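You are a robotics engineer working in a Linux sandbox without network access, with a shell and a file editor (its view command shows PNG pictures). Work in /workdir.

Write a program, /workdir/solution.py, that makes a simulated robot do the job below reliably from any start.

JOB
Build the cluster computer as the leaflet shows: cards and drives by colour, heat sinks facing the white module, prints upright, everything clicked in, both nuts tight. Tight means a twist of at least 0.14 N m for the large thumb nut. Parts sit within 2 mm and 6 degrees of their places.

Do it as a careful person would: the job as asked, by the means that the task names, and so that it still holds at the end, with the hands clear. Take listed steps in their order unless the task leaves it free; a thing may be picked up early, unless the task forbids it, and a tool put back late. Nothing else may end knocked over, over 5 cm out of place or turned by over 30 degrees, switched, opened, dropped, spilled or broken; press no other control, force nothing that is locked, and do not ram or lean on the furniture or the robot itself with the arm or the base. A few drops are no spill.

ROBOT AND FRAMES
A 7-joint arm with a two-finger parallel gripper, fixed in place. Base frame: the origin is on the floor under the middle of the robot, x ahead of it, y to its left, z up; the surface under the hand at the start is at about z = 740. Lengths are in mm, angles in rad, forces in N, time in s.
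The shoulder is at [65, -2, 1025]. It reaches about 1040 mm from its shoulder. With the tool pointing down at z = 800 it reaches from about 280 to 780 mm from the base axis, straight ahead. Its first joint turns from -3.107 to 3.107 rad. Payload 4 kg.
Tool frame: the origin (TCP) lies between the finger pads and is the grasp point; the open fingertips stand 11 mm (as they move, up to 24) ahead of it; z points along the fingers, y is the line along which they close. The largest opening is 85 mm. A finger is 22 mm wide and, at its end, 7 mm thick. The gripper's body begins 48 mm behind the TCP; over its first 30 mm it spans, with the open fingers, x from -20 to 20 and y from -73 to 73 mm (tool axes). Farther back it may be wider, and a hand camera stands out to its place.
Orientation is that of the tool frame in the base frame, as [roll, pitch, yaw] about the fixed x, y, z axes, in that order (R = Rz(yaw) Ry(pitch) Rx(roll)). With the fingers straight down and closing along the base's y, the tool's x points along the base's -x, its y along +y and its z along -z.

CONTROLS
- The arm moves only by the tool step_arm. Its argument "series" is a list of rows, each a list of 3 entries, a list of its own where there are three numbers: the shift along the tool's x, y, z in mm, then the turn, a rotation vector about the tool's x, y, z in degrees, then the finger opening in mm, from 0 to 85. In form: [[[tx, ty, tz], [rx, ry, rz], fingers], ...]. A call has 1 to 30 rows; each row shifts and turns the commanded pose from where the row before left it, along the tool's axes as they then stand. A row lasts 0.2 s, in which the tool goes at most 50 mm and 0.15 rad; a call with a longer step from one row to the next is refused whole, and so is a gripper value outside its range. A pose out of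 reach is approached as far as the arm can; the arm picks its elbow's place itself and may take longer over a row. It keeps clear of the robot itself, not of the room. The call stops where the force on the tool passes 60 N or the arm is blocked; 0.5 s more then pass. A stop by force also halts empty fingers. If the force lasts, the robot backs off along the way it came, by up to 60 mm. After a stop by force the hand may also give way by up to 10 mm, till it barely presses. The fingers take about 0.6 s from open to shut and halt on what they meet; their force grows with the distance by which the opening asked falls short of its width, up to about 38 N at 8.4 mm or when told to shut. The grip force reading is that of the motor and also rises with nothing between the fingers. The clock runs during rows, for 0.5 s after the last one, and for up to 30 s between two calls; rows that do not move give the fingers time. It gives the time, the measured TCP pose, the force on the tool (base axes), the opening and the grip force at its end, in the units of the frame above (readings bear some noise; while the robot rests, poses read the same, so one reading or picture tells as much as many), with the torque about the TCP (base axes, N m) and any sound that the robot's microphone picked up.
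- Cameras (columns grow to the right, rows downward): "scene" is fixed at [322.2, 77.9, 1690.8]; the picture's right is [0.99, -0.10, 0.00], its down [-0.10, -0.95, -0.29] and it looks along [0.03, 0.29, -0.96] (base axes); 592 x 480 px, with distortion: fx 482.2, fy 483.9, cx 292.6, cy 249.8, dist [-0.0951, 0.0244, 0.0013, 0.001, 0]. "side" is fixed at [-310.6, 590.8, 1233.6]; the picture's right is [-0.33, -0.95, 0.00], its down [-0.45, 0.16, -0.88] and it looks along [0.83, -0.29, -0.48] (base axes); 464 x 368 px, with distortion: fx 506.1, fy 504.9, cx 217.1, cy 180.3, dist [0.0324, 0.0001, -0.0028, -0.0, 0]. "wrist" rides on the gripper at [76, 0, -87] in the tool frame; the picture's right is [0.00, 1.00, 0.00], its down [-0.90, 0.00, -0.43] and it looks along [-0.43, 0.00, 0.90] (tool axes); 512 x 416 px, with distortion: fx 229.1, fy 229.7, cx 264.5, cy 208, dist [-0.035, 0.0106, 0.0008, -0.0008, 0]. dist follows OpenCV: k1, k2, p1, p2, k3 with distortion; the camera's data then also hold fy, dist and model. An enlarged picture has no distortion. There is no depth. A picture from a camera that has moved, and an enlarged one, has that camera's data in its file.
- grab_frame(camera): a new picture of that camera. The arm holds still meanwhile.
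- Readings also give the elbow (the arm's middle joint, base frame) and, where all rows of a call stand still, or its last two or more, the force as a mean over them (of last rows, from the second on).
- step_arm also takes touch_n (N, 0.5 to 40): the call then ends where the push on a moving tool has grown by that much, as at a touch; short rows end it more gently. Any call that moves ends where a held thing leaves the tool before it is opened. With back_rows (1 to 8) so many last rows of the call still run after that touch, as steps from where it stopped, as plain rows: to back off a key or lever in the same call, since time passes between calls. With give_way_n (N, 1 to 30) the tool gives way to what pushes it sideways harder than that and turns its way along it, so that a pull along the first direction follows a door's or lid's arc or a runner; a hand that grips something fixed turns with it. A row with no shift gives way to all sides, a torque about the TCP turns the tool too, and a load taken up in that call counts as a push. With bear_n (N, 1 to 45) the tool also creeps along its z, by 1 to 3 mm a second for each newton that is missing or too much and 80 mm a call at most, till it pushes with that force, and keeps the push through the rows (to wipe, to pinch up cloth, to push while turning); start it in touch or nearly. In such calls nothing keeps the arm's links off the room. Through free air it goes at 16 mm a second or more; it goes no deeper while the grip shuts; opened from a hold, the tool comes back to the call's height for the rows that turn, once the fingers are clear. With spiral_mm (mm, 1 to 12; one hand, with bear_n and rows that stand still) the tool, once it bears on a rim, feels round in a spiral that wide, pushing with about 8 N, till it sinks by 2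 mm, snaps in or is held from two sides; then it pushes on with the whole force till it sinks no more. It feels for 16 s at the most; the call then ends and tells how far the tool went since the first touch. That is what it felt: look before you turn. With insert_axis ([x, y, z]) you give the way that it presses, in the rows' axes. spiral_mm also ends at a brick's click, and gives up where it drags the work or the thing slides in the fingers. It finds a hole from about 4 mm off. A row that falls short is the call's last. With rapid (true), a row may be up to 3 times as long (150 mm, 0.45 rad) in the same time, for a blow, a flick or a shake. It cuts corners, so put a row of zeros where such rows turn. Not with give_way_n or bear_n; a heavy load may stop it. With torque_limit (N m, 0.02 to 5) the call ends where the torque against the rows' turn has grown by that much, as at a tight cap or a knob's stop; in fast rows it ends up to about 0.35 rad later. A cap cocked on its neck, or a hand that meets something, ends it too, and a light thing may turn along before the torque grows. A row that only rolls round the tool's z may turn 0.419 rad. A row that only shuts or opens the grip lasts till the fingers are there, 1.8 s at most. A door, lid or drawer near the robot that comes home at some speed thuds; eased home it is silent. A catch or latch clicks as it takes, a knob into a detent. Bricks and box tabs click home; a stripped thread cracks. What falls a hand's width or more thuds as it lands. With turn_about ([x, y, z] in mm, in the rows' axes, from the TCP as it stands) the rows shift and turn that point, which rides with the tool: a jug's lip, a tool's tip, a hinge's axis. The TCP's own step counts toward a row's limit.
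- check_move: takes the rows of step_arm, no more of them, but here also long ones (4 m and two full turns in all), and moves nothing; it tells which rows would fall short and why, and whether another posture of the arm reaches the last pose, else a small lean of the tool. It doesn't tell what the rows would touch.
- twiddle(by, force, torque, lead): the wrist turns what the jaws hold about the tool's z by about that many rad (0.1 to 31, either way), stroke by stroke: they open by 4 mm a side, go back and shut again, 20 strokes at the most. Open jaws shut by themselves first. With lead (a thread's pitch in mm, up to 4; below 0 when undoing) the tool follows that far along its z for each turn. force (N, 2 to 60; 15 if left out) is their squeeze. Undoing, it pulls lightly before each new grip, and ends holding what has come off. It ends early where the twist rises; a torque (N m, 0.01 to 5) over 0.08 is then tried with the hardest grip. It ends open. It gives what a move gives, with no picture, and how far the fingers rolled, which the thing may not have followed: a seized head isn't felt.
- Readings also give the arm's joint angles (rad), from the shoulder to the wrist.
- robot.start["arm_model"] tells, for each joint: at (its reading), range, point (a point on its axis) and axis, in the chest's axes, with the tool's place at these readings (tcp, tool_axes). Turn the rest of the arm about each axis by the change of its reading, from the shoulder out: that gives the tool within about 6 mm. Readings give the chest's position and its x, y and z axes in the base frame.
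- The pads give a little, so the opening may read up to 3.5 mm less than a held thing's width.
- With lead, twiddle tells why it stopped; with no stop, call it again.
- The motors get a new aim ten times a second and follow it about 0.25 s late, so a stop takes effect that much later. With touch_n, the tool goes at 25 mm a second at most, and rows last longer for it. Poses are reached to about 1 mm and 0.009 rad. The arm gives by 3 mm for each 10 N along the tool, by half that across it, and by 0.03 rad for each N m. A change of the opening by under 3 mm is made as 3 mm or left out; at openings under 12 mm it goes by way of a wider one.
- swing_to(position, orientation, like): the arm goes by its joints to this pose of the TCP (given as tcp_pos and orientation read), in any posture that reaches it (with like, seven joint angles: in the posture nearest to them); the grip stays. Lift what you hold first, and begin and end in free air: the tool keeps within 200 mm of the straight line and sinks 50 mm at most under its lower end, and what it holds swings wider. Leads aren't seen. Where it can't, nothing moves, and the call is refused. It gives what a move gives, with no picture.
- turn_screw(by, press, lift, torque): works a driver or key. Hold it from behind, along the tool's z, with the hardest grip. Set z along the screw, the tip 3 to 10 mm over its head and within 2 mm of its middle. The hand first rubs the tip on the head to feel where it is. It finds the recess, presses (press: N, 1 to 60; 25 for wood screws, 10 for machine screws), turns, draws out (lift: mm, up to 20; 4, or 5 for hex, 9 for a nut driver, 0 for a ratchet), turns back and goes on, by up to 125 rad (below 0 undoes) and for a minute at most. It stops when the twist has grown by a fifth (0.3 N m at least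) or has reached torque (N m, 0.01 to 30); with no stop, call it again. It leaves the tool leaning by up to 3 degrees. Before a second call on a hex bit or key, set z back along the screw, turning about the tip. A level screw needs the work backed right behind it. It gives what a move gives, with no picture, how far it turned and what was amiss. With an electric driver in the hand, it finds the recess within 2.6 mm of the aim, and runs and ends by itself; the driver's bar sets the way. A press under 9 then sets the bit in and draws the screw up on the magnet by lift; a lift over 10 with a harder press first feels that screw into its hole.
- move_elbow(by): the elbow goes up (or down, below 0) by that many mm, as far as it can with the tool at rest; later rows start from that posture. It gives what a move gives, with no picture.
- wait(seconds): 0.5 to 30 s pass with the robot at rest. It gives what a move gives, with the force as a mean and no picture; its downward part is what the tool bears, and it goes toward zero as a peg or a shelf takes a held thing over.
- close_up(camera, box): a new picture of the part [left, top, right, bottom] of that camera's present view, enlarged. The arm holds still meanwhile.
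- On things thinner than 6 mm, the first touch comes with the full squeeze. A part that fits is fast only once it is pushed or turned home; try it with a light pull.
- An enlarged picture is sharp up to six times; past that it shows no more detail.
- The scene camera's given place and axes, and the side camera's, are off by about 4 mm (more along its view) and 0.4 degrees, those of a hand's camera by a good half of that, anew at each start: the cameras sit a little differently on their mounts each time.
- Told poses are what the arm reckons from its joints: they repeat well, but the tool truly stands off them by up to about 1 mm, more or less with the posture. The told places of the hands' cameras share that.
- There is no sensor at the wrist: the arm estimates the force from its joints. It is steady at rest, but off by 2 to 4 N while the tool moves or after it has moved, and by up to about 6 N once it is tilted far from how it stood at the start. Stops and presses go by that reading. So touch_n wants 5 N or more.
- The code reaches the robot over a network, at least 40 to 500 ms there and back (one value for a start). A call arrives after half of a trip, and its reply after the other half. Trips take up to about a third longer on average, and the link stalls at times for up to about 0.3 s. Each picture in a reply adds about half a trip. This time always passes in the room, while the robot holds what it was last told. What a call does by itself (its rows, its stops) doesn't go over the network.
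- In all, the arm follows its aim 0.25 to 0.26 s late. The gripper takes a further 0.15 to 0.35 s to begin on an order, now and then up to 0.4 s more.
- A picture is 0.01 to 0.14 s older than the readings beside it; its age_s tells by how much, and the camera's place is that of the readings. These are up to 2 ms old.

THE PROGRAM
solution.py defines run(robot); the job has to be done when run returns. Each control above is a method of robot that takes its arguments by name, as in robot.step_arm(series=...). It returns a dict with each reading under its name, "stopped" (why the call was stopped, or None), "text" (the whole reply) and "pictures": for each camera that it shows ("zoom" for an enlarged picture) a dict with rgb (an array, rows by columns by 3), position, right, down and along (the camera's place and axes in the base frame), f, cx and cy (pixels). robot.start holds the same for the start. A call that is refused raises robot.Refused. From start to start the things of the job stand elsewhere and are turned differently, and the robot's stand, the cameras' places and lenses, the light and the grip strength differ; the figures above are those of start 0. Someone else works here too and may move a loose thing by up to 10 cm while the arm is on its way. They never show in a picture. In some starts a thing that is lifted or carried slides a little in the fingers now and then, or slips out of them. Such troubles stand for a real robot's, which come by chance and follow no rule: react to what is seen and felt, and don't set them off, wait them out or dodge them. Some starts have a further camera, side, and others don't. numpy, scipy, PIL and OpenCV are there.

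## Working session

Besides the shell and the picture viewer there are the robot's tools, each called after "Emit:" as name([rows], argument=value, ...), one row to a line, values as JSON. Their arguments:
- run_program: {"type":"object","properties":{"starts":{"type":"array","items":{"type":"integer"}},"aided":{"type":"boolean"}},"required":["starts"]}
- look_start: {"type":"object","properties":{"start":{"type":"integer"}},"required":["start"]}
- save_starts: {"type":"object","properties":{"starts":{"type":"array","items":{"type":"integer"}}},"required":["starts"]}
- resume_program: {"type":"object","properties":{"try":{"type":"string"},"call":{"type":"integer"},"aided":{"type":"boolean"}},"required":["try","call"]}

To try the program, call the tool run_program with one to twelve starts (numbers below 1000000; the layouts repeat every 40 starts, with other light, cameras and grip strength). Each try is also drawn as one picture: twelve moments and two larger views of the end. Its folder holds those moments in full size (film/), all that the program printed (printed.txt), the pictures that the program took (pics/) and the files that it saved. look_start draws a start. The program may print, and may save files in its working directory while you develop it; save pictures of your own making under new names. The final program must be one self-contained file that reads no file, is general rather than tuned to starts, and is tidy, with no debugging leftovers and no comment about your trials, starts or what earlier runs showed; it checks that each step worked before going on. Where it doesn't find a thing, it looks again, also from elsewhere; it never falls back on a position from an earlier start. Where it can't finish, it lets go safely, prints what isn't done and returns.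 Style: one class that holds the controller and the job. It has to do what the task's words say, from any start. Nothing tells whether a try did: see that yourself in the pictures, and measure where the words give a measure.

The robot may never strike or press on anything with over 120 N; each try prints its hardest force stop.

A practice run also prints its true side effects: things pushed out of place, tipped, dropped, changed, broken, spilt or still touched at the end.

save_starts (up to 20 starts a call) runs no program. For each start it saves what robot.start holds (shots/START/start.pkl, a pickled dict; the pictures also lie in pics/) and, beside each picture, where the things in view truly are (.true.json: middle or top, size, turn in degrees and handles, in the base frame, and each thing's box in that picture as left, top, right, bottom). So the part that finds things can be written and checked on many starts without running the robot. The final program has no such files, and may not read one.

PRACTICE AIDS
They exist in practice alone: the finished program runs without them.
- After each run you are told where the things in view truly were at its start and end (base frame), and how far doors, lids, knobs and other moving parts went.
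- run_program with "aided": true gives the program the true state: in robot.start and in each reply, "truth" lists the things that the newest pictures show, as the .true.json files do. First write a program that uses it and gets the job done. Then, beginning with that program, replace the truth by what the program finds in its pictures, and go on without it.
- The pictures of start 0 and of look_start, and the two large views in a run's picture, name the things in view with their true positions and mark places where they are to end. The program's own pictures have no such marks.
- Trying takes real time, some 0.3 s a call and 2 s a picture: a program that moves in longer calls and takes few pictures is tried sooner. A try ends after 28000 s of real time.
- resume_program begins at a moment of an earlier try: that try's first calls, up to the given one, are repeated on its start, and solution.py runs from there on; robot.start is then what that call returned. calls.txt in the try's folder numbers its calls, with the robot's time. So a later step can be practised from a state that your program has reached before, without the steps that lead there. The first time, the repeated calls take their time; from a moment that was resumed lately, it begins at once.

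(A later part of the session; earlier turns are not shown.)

```bash
cd /workdir; ls; wc -l src/* w/*.py; cat src/a_geom.py
```

```text
pics
runs
shots
solution.py
src
start0
w
  408 src/a_geom.py
  137 src/b_parts.py
  201 src/c_find.py
  329 src/d_job.py
   45 w/base.py
   55 w/base2.py
    5 w/data.py
   98 w/dev.py
   99 w/devlog.py
   19 w/lay.py
   21 w/lay2.py
    7 w/m_chassis.py
   28 w/m_parts.py
   17 w/mont.py
    9 w/show.py
   14 w/t1.py
   26 w/t2.py
   11 w/t3.py
    7 w/t4.py
   18 w/td.py
 1554 total
"""Builds the cluster computer of the leaflet, guided by the wrist camera."""
from functools import lru_cache
from types import SimpleNamespace

import cv2
import numpy as np
from scipy.spatial.transform import Rotation

X, Y, Z = np.eye(3)


# ---------------------------------------------------------------- poses (4 x 4 matrices, mm)

def pose(at=(0, 0, 0), turn=(0, 0, 0)):
    """A pose from a place and a rotation vector or matrix."""
    out = np.eye(4)
    turn = np.asarray(turn, float)
    out[:3, :3] = turn if turn.ndim == 2 else cv2.Rodrigues(turn)[0]
    out[:3, 3] = at
    return out


def inv(frame):
    return pose(-frame[:3, :3].T @ frame[:3, 3], frame[:3, :3].T)


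def apply(frame, points):
    return np.asarray(points, float) @ frame[:3, :3].T + frame[:3, 3]


def offset(frame, other):
    """Shift and rotation vector that lead from one pose to another, in the axes of the first."""
    step = inv(frame) @ other
    return np.r_[step[:3, 3], Rotation.from_matrix(step[:3, :3]).as_rotvec()]


def moved(frame, step):
    return frame @ pose(step[:3], step[3:])


def raised(frame, height):
    return pose(height * Z) @ frame


def heading(frame):
    return np.arctan2(frame[1, 0], frame[0, 0])


def wrap(angle):
    return (angle + np.pi) % (2 * np.pi) - np.pi


def pointing_down(at, yaw, pitch=0.0):
    """A tool pose with the fingers down and the camera's side toward yaw."""
    return pose(at, yaw * Z) @ pose(turn=np.pi * X) @ pose(turn=pitch * Y)


def norm(vectors):
    return np.linalg.norm(vectors, axis=-1)


def unit(vectors):
    return vectors / np.maximum(norm(vectors), 1e-9)[..., None]


# ---------------------------------------------------------------- shapes
# An edge is an array of samples: place, the normals of its two faces, rounding, and its weight
# where it is an outline and where it is a crease.

def edge(places, first, second, rounding=0.0, outline=1.0, crease=1.0):
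    out = np.empty((len(places), 12))
    out[:, :3], out[:, 3:6], out[:, 6:9] = places, first, second
    out[:, 9:] = rounding, outline, crease
    return out


def line(start, end, first, second, rounding=0.0, outline=1.0, crease=1.0, spacing=2.0):
    start, end = np.asarray(start, float), np.asarray(end, float)
    length = norm(end - start)
    margin = min(0.8 + rounding, 0.35 * length) / length
    shares = np.linspace(margin, 1 - margin, int(np.clip(length / spacing, 2, 30)))
    return edge(start + shares[:, None] * (end - start), first, second, rounding, outline, crease)


def ring(centre, radius, face=Z, wall=1.0, rounding=0.0, crease=1.0):
    """A circle on a level face; wall is 1 round a peg and -1 in a hole."""
    angles = np.linspace(0, 2 * np.pi, int(np.clip(6 * radius, 12, 40)), endpoint=False)
    out = np.c_[np.cos(angles), np.sin(angles), 0 * angles]
    return edge(centre + radius * out, face, wall * out, rounding, 1.0, crease)


def window(centre, width, depth, weight=1.0):
    """The rim of a rectangular opening or print in a top face."""
    centre, a, b = np.asarray(centre, float), width / 2 * X, depth / 2 * Y
    return np.vstack([line(centre + s * out - along, centre + s * out + along, Z, -s * unit(out), 0, weight, weight)
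                      for out, along in ((a, b), (b, a)) for s in (-1, 1)])


def block(x, y, width, depth, bottom, top, colour=None, rounding=0.0, crease=1.0, foot=1.0, outline=1.0):
    """A box; foot weighs the edges of its underside."""
    centre, half = np.array([x, y, (bottom + top) / 2]), np.array([width, depth, top - bottom]) / 2
    edges = []
    for i, j, k in ((0, 1, 2), (0, 2, 1), (1, 2, 0)):
        for first in (-np.eye(3)[i], np.eye(3)[i]):
            for second in (-np.eye(3)[j], np.eye(3)[j]):
                middle, along = centre + (first + second) * half, np.eye(3)[k] * half
                edges.append(line(middle - along, middle + along, first, second, rounding,
                                  foot if second[2] < 0 else outline, crease))
    signs = np.array([(a, b, c) for a in (-1, 1) for b in (-1, 1) for c in (-1, 1)])
    return SimpleNamespace(centre=centre, half=half, round=False, colour=colour, edges=np.vstack(edges),
                           rounding=rounding, corners=centre + signs * half)


def peg(x, y, diameter, bottom, top, colour=None, crease=1.0, foot=1.0, outline=1.0, rounding=0.0):
    """An upright cylinder."""
    radius = diameter / 2
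    rims = [ring(np.array([x, y, top]), radius, Z, 1.0, rounding, crease),
            ring(np.array([x, y, bottom]), radius, -Z, 1.0, rounding, crease)]
    rims[0][:, 10], rims[1][:, 10] = outline, foot
    sides = []
    for first in (-X, X):
        for second in (-Y, Y):
            corner = np.array([x, y, 0]) + radius * (first + second)
            side = line(corner + bottom * Z, corner + top * Z, first, second, 0, outline, 0)
            side[:, 9] = radius
            sides.append(side)
    return SimpleNamespace(centre=np.array([x, y, (bottom + top) / 2]), round=True, colour=colour,
                           half=np.array([radius, radius, (top - bottom) / 2]), edges=np.vstack(rims + sides),
                           rounding=rounding, corners=np.vstack(rims)[:, :3])


def shape(solids, marks=()):
    """A rigid thing: its solids, and the further edges on their faces."""
    corners = np.vstack([solid.corners for solid in solids])
    middle = (corners.min(0) + corners.max(0)) / 2
    return SimpleNamespace(solids=solids, marks=list(marks), corners=corners, middle=middle,
                           radius=norm(corners - middle).max(),
                           edges=np.vstack([solid.edges for solid in solids] + list(marks)),
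                           skin=np.vstack([corners] + [skin(solid) for solid in solids]))


def joined(things):
    """Placed shapes as one; they may be turned only by half turns about the upright."""
    def carried(edges, at):
        return np.c_[apply(at, edges[:, :3]), edges[:, 3:6] @ at[:3, :3].T, edges[:, 6:9] @ at[:3, :3].T, edges[:, 9:]]

    solids = [SimpleNamespace(**{**vars(solid), 'centre': apply(at, solid.centre), 'corners': apply(at, solid.corners),
                                 'edges': carried(solid.edges, at)}) for thing, at in things for solid in thing.solids]
    return shape(solids, [carried(mark, at) for thing, at in things for mark in thing.marks])


def skin(solid):
    """Points along a solid's edges."""
    points = solid.edges[:, :3].copy()
    if solid.round:
        points[:, :2] = solid.centre[:2] + solid.half[0] * unit(points[:, :2] - solid.centre[:2])
    return points[::2]


def hidden(points, eye, solids, own=False):
    """Which points lie behind solids as seen from the eye; own solids spare the points on their surface."""
    ray = eye - points
    ray = np.where(abs(ray) < 1e-6, 1e-6, ray)
    out = np.zeros(len(points), bool)
    for solid in solids:
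        start = points - solid.centre
        half = np.maximum(solid.half + (-0.3 - 0.45 * solid.rounding if own else 0.3), 0.05)
        low, high = (-half - start) / ray, (half - start) / ray
        enter, leave = np.minimum(low, high).max(1).clip(0), np.maximum(low, high).min(1)
        hit = enter < np.minimum(leave, 1)
        if solid.round:
            nearest = np.clip(-(start * ray)[:, :2].sum(1) / (ray[:, :2] ** 2).sum(1), enter, leave)
            hit &= norm((start + nearest[:, None] * ray)[:, :2]) < half[0]
        out |= hit
    return out


def distance(points, solids):
    """How far the nearest of the points is from the solids; below zero inside one."""
    least = np.inf
    for solid in solids:
        out = abs(points - solid.centre)
        if solid.round:
            out = np.c_[norm(out[:, :2]), out[:, 2]] - solid.half[1:]
        else:
            out = out - solid.half
        least = min(least, (norm(out.clip(0)) + out.max(1).clip(None, 0)).min(initial=np.inf))
    return least


def clearance(thing, at, others, enough=15.0):
    """The room between a shape and other placed shapes, up to what is enough."""
    least = enough
    for other, frame in others:
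        for (one, two, step) in ((other, thing, inv(at) @ frame), (thing, other, inv(frame) @ at)):
            if distance(apply(step, one.middle)[None], two.solids) > one.radius + least:
                break
            points = apply(step, one.skin)
            near = (points > two.corners.min(0) - least) & (points < two.corners.max(0) + least)
            least = min(least, distance(points[near.all(1)], two.solids))
    return least


# ---------------------------------------------------------------- the robot

SHOULDER = np.array([60.0, 0.0, 1025.0])
UPPER_ARM, FOREARM, HAND = 420.7, 314.5, 309.5
REACH = 726.0
CAMERA_MOUNT = np.array([76.0, 0.0, -87.0])


def finger_reach(gap):
    """How far the fingertips stand ahead of the TCP at an opening."""
    return np.sqrt(57.5 ** 2 - (gap / 2 - 5.6) ** 2) - 33.3


@lru_cache(None)
def hand_shape(gap, whole=True):
    """The gripper in the tool frame, with or without the wrist and its cameras."""
    tip = finger_reach(gap)
    solids = [block(0, 0, 74, 76, -100, -65)]
    for side in (-1, 1):
        solids += [block(0, side * (gap / 2 + 3.75), 22, 7.5, tip - 38, tip - 3),
                   block(0, side * (gap / 2 + 3.75), 17, 7.5, tip - 3, tip),
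                   block(0, side * (gap / 2 + 7), 14, 14, tip - 38, tip - 9),
                   block(0, side * (gap / 2 + 12), 28, 22, tip - 60, tip - 38),
                   block(0, side * (gap / 4 + 41), 22, gap / 2 + 22, -96, tip - 56)]
        for share in (0.2, 0.5, 0.8):
            y, z = 13 + share * (gap / 2 - 5.6), -84 + share * (tip + 33)
            solids.append(block(0, side * y, 39, 9 + gap / 10, z - 11, z + 13))
    if whole:
        solids += [block(66, 0, 48, 28, -102, -73), block(-47, 0, 20, 40, -112, -74),
                   block(48, 0, 60, 92, -170, -122), peg(0, 0, 84, -HAND, -78)]
    return shape(solids)


def posture(tool):
    """A tool pose as the wrist's bearing and radius, the TCP's height, the lean and the twist of the hand."""
    wrist = apply(tool, -HAND * Z) - SHOULDER
    bearing = np.arctan2(wrist[1], wrist[0])
    turned = pose(turn=-bearing * Z) @ tool
    tip = unit(np.cross(-Z, turned[:3, 2])) * lean(tool)
    return np.array([bearing, norm(wrist[:2]), tool[2, 3], tip[0], tip[1], heading(pose(turn=-tip) @ turned)])


def from_posture(values):
    bearing, radius, height, tip_x, tip_y, twist = values
    tool = pose(turn=bearing * Z) @ pose(turn=(tip_x, tip_y, 0)) @ pointing_down((0, 0, 0), twist)
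    tool[:3, 3] = SHOULDER + radius * np.array([np.cos(bearing), np.sin(bearing), 0]) + HAND * tool[:3, 2]
    tool[2, 3] = height
    return tool


def lean(tool):
    return np.arccos(np.clip(-tool[2, 2], -1, 1))


def in_reach(tool, twist=2.8):
    """Whether the arm, with its elbow up, can take this pose."""
    wrist = apply(tool, -HAND * Z) - SHOULDER
    span = norm(wrist)
    if not 250 < span < REACH or norm(wrist[:2]) < 200 or abs(posture(tool)[5]) > twist:
        return False
    bend = np.arccos((FOREARM ** 2 + span ** 2 - UPPER_ARM ** 2) / (2 * FOREARM * span))
    slope = np.arcsin(wrist[2] / span) - bend
    forearm = np.r_[np.cos(slope) * unit(wrist[:2]), np.sin(slope)]
    return forearm @ tool[:3, 2] > np.cos(1.95)


def drawn_in(tool):
    """The pose, brought toward the shoulder as far as the arm's length demands."""
    values = posture(tool)
    rise = apply(tool, -HAND * Z)[2] - SHOULDER[2]
    values[1] = min(values[1], np.sqrt((REACH - 2) ** 2 - rise ** 2))
    return from_posture(values)


def leaned(tool, about, spare=2.0):
    """The pose, tipped outward about a point as far as the arm's length demands."""
    axis = unit(np.cross(about - SHOULDER, Z))
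    for angle in np.radians(np.arange(0, 50)):
        tipped = pose(about, angle * axis) @ pose(-about) @ tool
        if norm(apply(tipped, -HAND * Z) - SHOULDER) < REACH - spare:
            break
    return tipped


def path(start, goal, stride):
    """Poses that lead from one tool pose to another, swinging round the shoulder and within the wrist's turn."""
    first, last = posture(start), posture(goal)
    swing = abs(last - first)
    count = max(1, int(np.ceil(max(norm(goal[:3, 3] - start[:3, 3]) / stride,
                                   (abs((last - first)[[0, 5]].sum()) + norm(swing[3:5])) / 0.14))))
    while True:
        poses = [from_posture(first + share * (last - first)) for share in np.linspace(0, 1, count + 1)]
        steps = np.array([offset(a, b) for a, b in zip(poses, poses[1:])])
        if norm(steps[:, :3]).max() < 49 and norm(steps[:, 3:]).max() < 0.148:
            return poses[1:]
        count += 1


# ---------------------------------------------------------------- fitting shapes to pictures

def project(view, points):
    local = apply(inv(view.camera), points)
    return view.centre + view.f * local[..., :2] / np.maximum(local[..., 2:], 1.0)


def sample(image, pixels):
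    """The image's values at an array of pixels, n by m by 2."""
    pixels = pixels.astype(np.float32)
    return cv2.remap(image, pixels[..., 0], pixels[..., 1], cv2.INTER_LINEAR, borderMode=cv2.BORDER_REPLICATE)


def in_sight(points, at, view, others):
    """The numbers of those points, given in a frame, that the picture shows past other placed shapes."""
    pixel = project(view, apply(at, points))
    keep = np.flatnonzero(((pixel > 4) & (pixel < np.array(view.image.shape[1::-1]) - 5)).all(1))
    for other, frame in list(others) + view.cover:
        there, eye = apply(inv(frame) @ at, points[keep]), apply(inv(frame), view.camera[:3, 3])
        near = np.flatnonzero(norm(np.cross(other.middle - eye, unit(there - eye))) < other.radius + 1)
        if len(near):
            keep = np.delete(keep, near[hidden(there[near], eye, other.solids)])
    return keep


def edges_in_view(thing, at, view, others=()):
    """The visible samples of a shape's edges: places and directions in its frame, weights, and their numbers."""
    eye = apply(inv(at), view.camera[:3, 3])
    place, first, second = thing.edges[:, :3], thing.edges[:, 3:6], thing.edges[:, 6:9]
    rounding, outline, crease = thing.edges[:, 9:].T
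    axis = place - rounding[:, None] * (first + second)
    ray = unit(eye - axis)
    a, b = (ray * first).sum(1), (ray * second).sum(1)
    both = (a > 0) & (b > 0)
    out = np.where(both[:, None], first + second, abs(b)[:, None] * first + abs(a)[:, None] * second)
    place = axis + rounding[:, None] * unit(out)
    weight = np.where(both, crease, outline) * (np.maximum(a, b) > 0.04)
    keep = np.flatnonzero(weight > 0)
    keep = keep[in_sight(place[keep], at, view, others)]
    keep = keep[~hidden(place[keep], eye, thing.solids, own=True)]
    return place[keep], np.cross(first[keep], second[keep]), weight[keep], keep


def edge_search(thing, at, view, others, reach):
    """For each visible edge sample, the steps of colour found across it within reach (mm)."""
    place, along, weight, number = edges_in_view(thing, at, view, others)
    if len(place) < 4:
        return None
    points = apply(at, place)
    pixel = project(view, points)
    run = unit(project(view, apply(at, place + 0.1 * along)) - pixel)
    across = np.c_[-run[:, 1], run[:, 0]]
    scale = view.f / apply(inv(view.camera), points)[:, 2]
    span = int(min(reach * np.median(scale), 60)) + 4
    steps = np.arange(-span, span + 1.0)
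    grid = pixel[:, None] + steps[None, :, None] * across[:, None]
    profile = sum(sample(view.image, grid + shift * run[:, None]) for shift in (-1.5, 0, 1.5)) / 3
    slope = norm(profile[:, 2:] - profile[:, :-2])
    left, middle, right = slope[:, :-2], slope[:, 1:-1], slope[:, 2:]
    peak = (middle > left) & (middle >= right)
    where = steps[2:-2] + 0.5 * (left - right) / np.minimum(left - 2 * middle + right, -1e-9)
    contrast = middle / (profile[:, 2:-2].mean(2) + 25)
    strength = peak * np.clip((contrast - 0.015) / 0.08, 0, 1) * np.sqrt(middle / slope.max(1, keepdims=True).clip(1e-6))
    return SimpleNamespace(view=view, place=place, pixel=pixel, across=across, scale=scale, weight=weight,
                           where=where * peak, strength=strength, number=number)


def edge_errors(found, at, width):
    """Each sample's distance (mm) to the step that it most likely belongs to, and the trust in that."""
    shift = ((project(found.view, apply(at, found.place)) - found.pixel) * found.across).sum(1)
    error = (found.where - shift[:, None]) / found.scale[:, None]
    width = np.maximum(width, 0.8 / found.scale)[:, None]
    likely = found.strength * np.exp(-0.5 * (error / width) ** 2)
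    total = likely.sum(1)
    return (likely * error).sum(1) / (total + 1e-9), found.weight * total / (total + 0.15)


def edge_slopes(found, at, frame):
    """How each sample moves across its edge (mm) with a small shift and turn in the axes of a frame."""
    local = apply(inv(found.view.camera) @ at, found.place)
    push = np.c_[found.across, -(found.across * local[:, :2]).sum(1) / local[:, 2]]
    push = push @ (inv(found.view.camera) @ frame)[:3, :3]
    return np.c_[push, np.cross(apply(inv(frame) @ at, found.place), push)]


def fit(thing, at, views, others, spread, frame=None, widths=(2.0, 1.0, 0.5, 0.3)):
    """Brings a shape's edges onto those of the pictures, and tells what share of them is seen there.

    spread is how far the pose may be off: shifts and turns in the axes of frame, or of the shape itself.
    """
    frame = at if frame is None else frame
    rest, step, stiffness = inv(frame) @ at, np.zeros(6), np.diag(np.asarray(spread, float) ** -2)
    for width in widths:
        searches = [edge_search(thing, at, view, others, 3 * width) for view in views]
        searches = [found for found in searches if found]
        for _ in range(4):
            normal, pull, seen, expected = stiffness.copy(), -stiffness @ step, 0.0, 0.0
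            for found in searches:
                error, trust = edge_errors(found, at, width)
                slopes = edge_slopes(found, at, frame @ pose(step[:3]))
                weighted = slopes.T * trust * 0.05 / width / widths[-1]
                normal += weighted @ slopes
                pull += weighted @ error
                seen, expected = seen + trust.sum(), expected + found.weight.sum()
            step += np.linalg.solve(normal, pull)
            at = moved(frame, step) @ rest
    return SimpleNamespace(at=at, step=step, support=seen / (expected + 5), seen=seen)
```

```bash
cd /workdir; cat src/b_parts.py src/c_find.py
```

```text
# ---------------------------------------------------------------- the kit
# The chassis frame lies on the table midway between the two rods, with y toward the fan's pocket.
# A part's frame lies in the middle of its underside, with the axes that it has once it is built in.

SLOTS = {'red': -39, 'yellow': -13, 'green': 13, 'blue': 39}
STANDOFFS = ((-74, -23), (-74, 23), (74, -23), (58, 23))


def chassis_shape():
    solids = [block(0, 10, 204, 120, 4, 10, 'navy', rounding=0.8, crease=0.5, foot=0.3),
              block(0, 56, 57, 26.6, 10, 21, 'black', crease=0.3)]
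    for side in (-1, 1):
        solids += [peg(side * 90, 0, 4.5, 10, 86, crease=0), peg(side * 90, 0, 5, 86, 98, None, 0, 0, rounding=1.2)]
        solids += [peg(side * 26, y, 3.8, 10, 23, crease=0, rounding=1) for y in (-36, 36)]
    for x, y in STANDOFFS:
        solids += [peg(x, y, 6.6, 10, 16), peg(x, y, 2.7, 16, 22, crease=0, rounding=1.2)]
    return shape(solids, [window((35.9, -45.5, 10), 48.6, 3.3), window((0, 56, 21), 53, 23, 0.5)])


def backplane_shape():
    solids = [block(0, 0, 160, 56, 0, 1.6, 'board', crease=0.3, foot=0.5)]
    marks = [ring(np.array([x, y, 1.6]), 1.6, Z, -1) for x, y in STANDOFFS]
    for colour, x in SLOTS.items():
        solids.append(block(x, 0, 9, 46, 1.6, 13, colour, crease=0.5))
        marks.append(window((x, 0, 13), 4, 42.5, 0.5))
    for colour, x in (('orange', -66), ('white', 66)):
        solids.append(block(x, 0, 19, 31, 1.6, 8, colour, crease=0.5))
        marks.append(window((x, 0, 8), 16, 28, 0.5))
    return shape(solids, marks)


def module_shape(colour):
    return shape([block(0, 0, 22, 34, 6, 28, colour, rounding=0.8, crease=0.6),
                  block(0, 0, 14, 26, 0, 6, crease=0, foot=0.3, outline=0.3)])


def guide_shape():
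    marks = []
    for x in SLOTS.values():
        marks.append(line((x - 3.2, 1.5, 41), (x + 3.2, 1.5, 41), Z, Y))
        for side in (-1, 1):
            marks += [line((x + side * 3.2, 6, 41), (x + side * 3.2, 1.5, 41), Z, -side * X),
                      line((x + side * 1.3, 6, 0), (x + side * 1.3, 6, 38), Y, -side * X, 0, 0.5, 0.5, spacing=4)]
    return shape([block(0, 0, 108, 12, 0, 41, 'white', crease=0.7, foot=0.5)], marks)


def fan_shape():
    body = block(0, 0, 50, 20, 0, 50, 'black', crease=0.1, foot=0.6)
    along_y = (body.edges[:, 4] == 0) & (body.edges[:, 7] == 0)
    body.edges[along_y, 9], body.edges[along_y, 11], body.rounding = 4.0, 0.0, 4.0
    return shape([body])


def card_shape(colour):
    return shape([block(0, 0, 12, 44, 60, 76, colour, rounding=1.5, crease=0.3),
                  block(0, 0, 1.6, 64, 9.5, 60, 'black', crease=0),
                  block(0, 0, 1.6, 40, 0, 9.5, crease=0),
                  block(5.4, 0, 9.2, 34, 17, 47, crease=0.3, foot=0.3, outline=0.3)],
                 [window((0, 0, 76), 4.5, 10)])


def pillar_shape():
    return shape([peg(0, 0, 12, 0, 74, 'grey', foot=0.4)], [ring(np.array([0, 0, 72.8]), 2.8, Z, -1)])


def plate_shape():
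    marks = [window((x, 0, 4), 15, 47) for x in SLOTS.values()]
    marks += [ring(np.array([x, 0, 4]), 2.75, Z, -1) for x in (-90, 90)]
    return shape([block(0, 0, 202, 58, 0, 4, 'black', crease=0.2)], marks)


def nut_shape():
    return shape([peg(0, 0, 19.6, 0, 12, 'gold', rounding=0.8)], [ring(np.array([0, 0, 12]), 2.7, Z, -1)])


def drive_shape(colour):
    return shape([block(0, 0, 8, 17, 7, 31, colour, rounding=1.5, crease=0.1),
                  block(0, 0, 8, 17, 31, 35, rounding=1.5, crease=0.3),
                  block(0, 0, 3.5, 9, 0, 7, crease=0, foot=0.3, outline=0.3)])


def holds(width, tips, slides=(0,), pitches=(0, 10, 20, 30, 45, 60), yaw=0.0, cost=0.0):
    """Ways to take a part across a width, as tool poses in its frame, with the fingertips at the height tips."""
    return [SimpleNamespace(tool=pose(turn=(yaw + side) * Z) @ pointing_down((slide, 0, tips), 0, np.radians(pitch))
                            @ pose(-finger_reach(width) * Z),
                            width=width, cost=cost + abs(pitch) / 30 + abs(slide) / 40)
            for side in (0, np.pi) for slide in {*slides, *(-value for value in slides)}
            for pitch in {*pitches, *(-value for value in pitches)}]


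def model(name, body, key, stand=0.0, turns=1, shade=None):
    """What there is to know for finding a thing.

    key is the patch of colour that it is searched by, stand its height over the table where it is laid
    out, and turns the number of ways round in which it is the same. shade lists points that look darker
    than those half a turn away.
    """
    return SimpleNamespace(name=name, kind=name.split()[-1], shape=body, key=key, stand=stand, turns=turns,
                           shade=shade, at=None)


def kit():
    """The parts in the leaflet's order; entry is the height over its seat where a part meets the first rim."""
    parts = []

    def add(part, seat, entry, ways, turned=False):
        vars(part).update(seat=pose(seat, np.pi * turned * Z), entry=entry, holds=ways, done=False)
        parts.append(part)

    body = backplane_shape()
    add(model('backplane', body, body.solids[2], 11), (0, 0, 15), 7, holds(56, -2.5, (0, 8, 48), (0, 8)))
    text = np.array([(x, y, 28) for x in (-7, -6, -5, -4, 4, 5, 6, 7) for y in np.arange(-12, -6.5, 0.5)])
    for colour, x in (('white', 66), ('orange', -66)):
        add(model(f'{colour} module', module_shape(colour), block(0, 0, 22, 34, 27, 28, colour), shade=text),
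            (x, 0, 17), 6, holds(34, 12) + holds(22, 12, yaw=np.pi / 2, cost=1.0))
    notches = np.array([(x + step, 4, 41) for x in SLOTS.values() for step in (-2, -1, 0, 1, 2)])
    for y in (36, -36):
        add(model('guide', guide_shape(), block(0, 0, 108, 12, 35, 41, 'white'), shade=notches),
            (0, y, 10), 13, holds(12, 24, (0, 18, 36)), turned=y > 0)
    add(model('fan', fan_shape(), block(0, 0, 48, 20, 44, 50, 'black'), turns=2),
        (0, 56, 11), 10, holds(50, 28, yaw=np.pi / 2) + holds(20, 42, cost=3.0))
    for colour, x in SLOTS.items():
        body = card_shape(colour)
        add(model(f'{colour} card', body, body.solids[0], 4), (x, 0, 18.5), 23, holds(44, 61.5))
    for x in (-90, 90):
        add(model('pillar', pillar_shape(), peg(0, 0, 5.6, 73, 74, 'black'), 8, 12), (x, 0, 10), 88, holds(12, 54))
    body = plate_shape()
    add(model('plate', body, body.solids[0], 12, 2), (0, 0, 84), 14, holds(58, -2.5, (0, 26, 60), (0, 8)))
    for x in (-90, 90):
        body = nut_shape()
        add(model('nut', body, body.solids[0], turns=12), (x, 0, 88), 10, holds(19.6, 2.5, pitches=(0,)))
    for colour, x in SLOTS.items():
        add(model(f'{colour} drive', drive_shape(colour), block(0, 0, 8, 17, 34, 35, 'silver'), 5, 2),
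            (x, 0, 87.5), 7, holds(17, 20))
    return parts


# ---------------------------------------------------------------- finding things by their colours
# A tone is the logarithm of the brightness and of the ratios of red and of blue to green, less that of the mat.

GREY = np.array([0.05, -0.025])
HUES = {'red': (-5, 14, 0.4), 'orange': (-46, 12, 0.42), 'yellow': (-80, 12, 0.35), 'gold': (-72, 14, 0.25),
        'green': (-141, 15, 0.3), 'board': (-135, 25, 0.13), 'blue': (141, 20, 0.3), 'navy': (131, 30, 0.1)}


def ramp(values, low, high):
    return np.clip((values - low) / (high - low), 0, 1)


def tones(image):
    logs = np.log(image + 8.0)
    return np.stack([logs.mean(-1), logs[..., 0] - logs[..., 1], logs[..., 2] - logs[..., 1]], -1)


def mat_tone(views):
    """The tone of the bluish grey that most of the pictures' area shows."""
    values = np.vstack([tones(view.image[::6, ::6]).reshape(-1, 3) for view in views])
    values = values[(norm(values[:, 1:] - (-0.06, 0.04)) < 0.2) & (values[:, 0] > 4.3)]
    if len(values) < 100:
        return np.array([5.0, -0.06, 0.04])
    trials = values[::len(values) // 100]
    counts = np.array([(norm((values - trial) / (5, 1, 1)) < 0.025).sum() for trial in trials])
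    return trials[np.argmax(counts * np.exp(2 * trials[:, 0] + 8 * (trials[:, 2] - trials[:, 1])))]


def likeness(tone, colour):
    """How well tones suit the name of a colour, from 0 to 1."""
    light, tint = tone[..., 0], tone[..., 1:] - GREY
    strength = np.hypot(tint[..., 0], tint[..., 1])
    if colour in HUES:
        hue, span, least = HUES[colour]
        off = np.degrees(abs(wrap(np.arctan2(tint[..., 1], tint[..., 0]) - np.radians(hue))))
        match = ramp(off, span + 10, span) * ramp(strength, 0.7 * least, 1.3 * least)
        return match * ramp(light, -0.1, -0.22) * ramp(strength, 0.45, 0.3) if colour == 'navy' else match
    plain = ramp(strength, 0.2, 0.13)
    if colour == 'white':
        return plain * ramp(tone[..., 1] - tone[..., 2], 0.075, 0.12) * ramp(light, -0.9, -0.6)
    if colour == 'silver':
        return plain * ramp(light, -0.4, 0.0)
    if colour == 'black':
        return plain * ramp(light, -0.35, -0.6)
    if colour == 'mat':
        return ramp(np.hypot(tone[..., 1], tone[..., 2]), 0.07, 0.04) * ramp(light, -0.8, -0.55)
    return plain * ramp(light, -1.1, -0.7)


def colour_map(view, colour):
    """A picture's likeness to a colour; for 'open', where it shows the room and not the hand."""
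    if colour not in view.maps:
        if colour == 'open':
            view.maps[colour] = np.ones(view.image.shape[:2], np.float32)
            for body, at in view.cover:
                for solid in body.solids:
                    outline = cv2.convexHull(project(view, apply(at, solid.corners)).astype(np.int32))
                    cv2.fillConvexPoly(view.maps[colour], outline, 0)
        else:
            view.maps[colour] = likeness(tones(view.image) - view.mat, colour).astype(np.float32)
    return view.maps[colour]


def from_above(views, colour, corner, cell, count, heights):
    """A map of where a colour fills all of the given heights, as a mean over the pictures, and their number."""
    total, seen = np.zeros((2, count, count), np.float32)
    for view in views:
        lens = np.array([[view.f, 0, view.centre[0]], [0, view.f, view.centre[1]], [0, 0, 1]]) @ inv(view.camera)[:3]
        warps = [lens @ np.array([[cell, 0, corner[0]], [0, cell, corner[1]], [0, 0, z], [0, 0, 1]]) for z in heights]
        shown, filled = (np.min([cv2.warpPerspective(colour_map(view, name), warp, (count, count),
                                                     flags=cv2.INTER_LINEAR | cv2.WARP_INVERSE_MAP)
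                                 for warp in warps], 0) for name in ('open', colour))
        total += shown * filled
        seen += shown
    return total / np.maximum(seen, 1), seen


def sightings(key, rest, views, centre, radius, most):
    """The likeliest poses of a thing that rests on the table in a given way, judged by its patch of colour."""
    half, middle = abs(rest[:3, :3]) @ key.half, apply(rest, key.centre)
    cell = max(1.0, half[:2].min() / 4)
    corner, count = centre[:2] - radius, int(2 * radius / cell)
    heights = centre[2] + middle[2] + (np.array([-0.8, 0.8]) * half[2] if half[2] > 2 else np.zeros(1))
    filled, _ = from_above(views, key.colour, corner, cell, count, heights)
    margin = max(3.0, half[:2].min() / 2)
    steps = cell * np.arange(-int((norm(half[:2]) + 2 * margin) / cell), int((norm(half[:2]) + 2 * margin) / cell) + 1)
    grid = np.stack(np.meshgrid(steps, steps), -1)
    disc = key.round and abs(rest[2, 2]) > 0.9
    yaws = np.linspace(0, np.pi, 1 if disc else int(np.clip(8 * half[:2].max() / half[:2].min(), 18, 36)), False)
    best, best_yaw = np.zeros((2, count, count), np.float32)
    for yaw in yaws:
        outside = norm(grid) - half[0] if disc else (abs(grid @ pose(turn=yaw * Z)[:2, :2]) - half[:2]).max(-1)
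        inner, outer = outside < -0.3, (outside > 0.7) & (outside < 0.7 + margin)
        score = cv2.filter2D(filled, -1, inner / inner.sum() - outer / outer.sum())
        best_yaw[score > best], best = yaw, np.maximum(best, score)
    peaks = np.argwhere((best > 0.12) & (best == cv2.dilate(best, np.ones((9, 9)))))
    peaks = sorted(peaks, key=lambda peak: -best[tuple(peak)])[:most]
    return [pose(np.r_[corner + cell * peak[::-1], centre[2]], float(best_yaw[tuple(peak)]) * Z)
            @ pose(-middle * (1, 1, 0)) @ rest for peak in peaks]


def face_points(solid):
    """Points spread over a solid's faces, and the normals there."""
    shares = np.array([(a, b) for a in (-0.75, -0.25, 0.25, 0.75) for b in (-0.75, -0.25, 0.25, 0.75)])
    normals = np.repeat(np.vstack([np.eye(3), -np.eye(3)]), len(shares), 0)
    points = np.vstack([np.insert(shares, k, side, 1) for side in (1, -1) for k in range(3)])
    if solid.round:
        points[:, :2] = unit(points[:, :2]) * np.where(normals[:, 2:] == 0, 1, 0.7)
        normals[:, :2] = points[:, :2] * (normals[:, 2:] == 0)
    return solid.centre + points * solid.half, normals


def colour_match(thing, at, views, others=()):
    """How well the pictures show a shape's colours where they should, from 0 to 1."""
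    matches = []
    for solid in thing.solids:
        if solid.colour:
            points, normals = face_points(solid)
            total = weight = 0.0
            for view in views:
                eye = apply(inv(at), view.camera[:3, 3])
                facing = (unit(eye - points) * normals).sum(1)
                keep = np.flatnonzero(facing > 0.15)
                keep = keep[in_sight(points[keep], at, view, others)]
                keep = keep[~hidden(points[keep], eye, thing.solids, own=True)]
                if len(keep):
                    pixels = project(view, apply(at, points[keep]))[None]
                    total += sample(colour_map(view, solid.colour), pixels)[0] @ facing[keep]
                    weight += facing[keep].sum()
            if weight > 0.5:
                matches.append(total / weight)
    return (np.mean(matches) + np.min(matches)) / 2 if matches else 0.0


def shading(part, at, views):
    """By how much the points of a part that should look darker than their opposites do so."""
    total = 0.0
    for view in views:
        sides = [part.shade, part.shade * (-1, -1, 1)]
        keep = np.intersect1d(*(in_sight(points, at, view, ()) for points in sides))
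        if len(keep):
            dark, light = (sample(view.image, project(view, apply(at, points[keep]))[None]).mean() for points in sides)
            total += np.log(light / dark) * len(keep) / len(part.shade)
    return total


def best_views(thing, at, views, most=3):
    """Those pictures that show most of a shape, in most detail."""
    points = thing.skin[::4]
    worth = [len(in_sight(points, at, view, ())) ** 2 * view.f / norm(view.camera[:3, 3] - at[:3, 3]) for view in views]
    return [views[k] for k in np.argsort(worth)[::-1][:most] if worth[k] > 0.2 * max(worth) and worth[k] > 0]


def settle(part, at, views, others, spread):
    """Fits a loose thing to pictures, and rates the result by its edges and its colours."""
    tilt = 0.1 if part.kind == 'backplane' or abs(at[2, 2]) < 0.99 else 0.004
    frame = pose(apply(at, part.shape.middle))
    spin = 1e-4 if part.turns > 2 and abs(at[2, 2]) > 0.99 else spread / max(part.shape.radius, 20)
    found = fit(part.shape, at, views, others, (spread, spread, 0.6 + 30 * tilt, tilt, tilt, spin), frame,
                (spread, spread / 2, 0.6, 0.3))
    if part.shade is not None and shading(part, found.at, views) < 0:
        found = fit(part.shape, found.at @ pose(turn=np.pi * Z), views, others,
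                    (1, 1, 0.6 + 30 * tilt, tilt, tilt, spin), frame, (0.6, 0.3))
    found.match = colour_match(part.shape, found.at, views, others)
    found.score = found.support * min(1.0, found.match / 0.6)
    return found


def search(part, rests, views, centre, radius, others):
    """The best rated place of a thing round a point on the table, apart from the places of other things."""
    guesses = []
    for rest in rests:
        for at in sightings(part.key, rest, views, centre, radius, 12):
            shown = best_views(part.shape, at, views)
            spot = apply(at, part.key.centre)
            if any(distance(apply(inv(frame), spot)[None], other.solids) < 2 for other, frame in others):
                continue
            for turn in (0, np.pi) if part.kind in ('chassis', 'backplane', 'card') else (0,):
                guess = pose(spot, turn * Z) @ pose(-spot) @ at
                guesses.append((colour_match(part.shape, guess, shown), guess, shown))
    best = SimpleNamespace(score=0.0, at=None)
    for match, guess, shown in sorted(guesses, key=lambda entry: -entry[0])[:8]:
        if match > 0.15:
            for slope in (0, -0.15, 0.15, -0.3, 0.3) if part.kind == 'backplane' else (0,):
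                found = settle(part, guess @ pose(turn=slope * Y), shown, others, max(2.5, part.shape.radius / 25))
                best = max(best, found, key=lambda entry: entry.score)
    return best


def leaflets(views, centre):
    """The leaflets that lean behind the parts, found by their white lower edges."""
    cell, count, slope, length = 3.0, 400, np.radians(60), 297.0
    corner = centre[:2] - cell * count / 2
    for view in views:
        paper = cv2.morphologyEx((colour_map(view, 'white') > 0.4).astype(np.uint8), cv2.MORPH_CLOSE, np.ones((7, 7)))
        paper = cv2.copyMakeBorder(paper, 0, 1, 0, 0, cv2.BORDER_CONSTANT)
        solid = cv2.dilate(paper, np.ones((1, 1))) | (np.vstack([colour_map(view, 'mat'), paper[-1:]]) < 0.3)
        view.maps['paper'], view.maps['solid'] = paper[:-1].astype(np.float32), solid[:-1].astype(np.float32)
    return []
```

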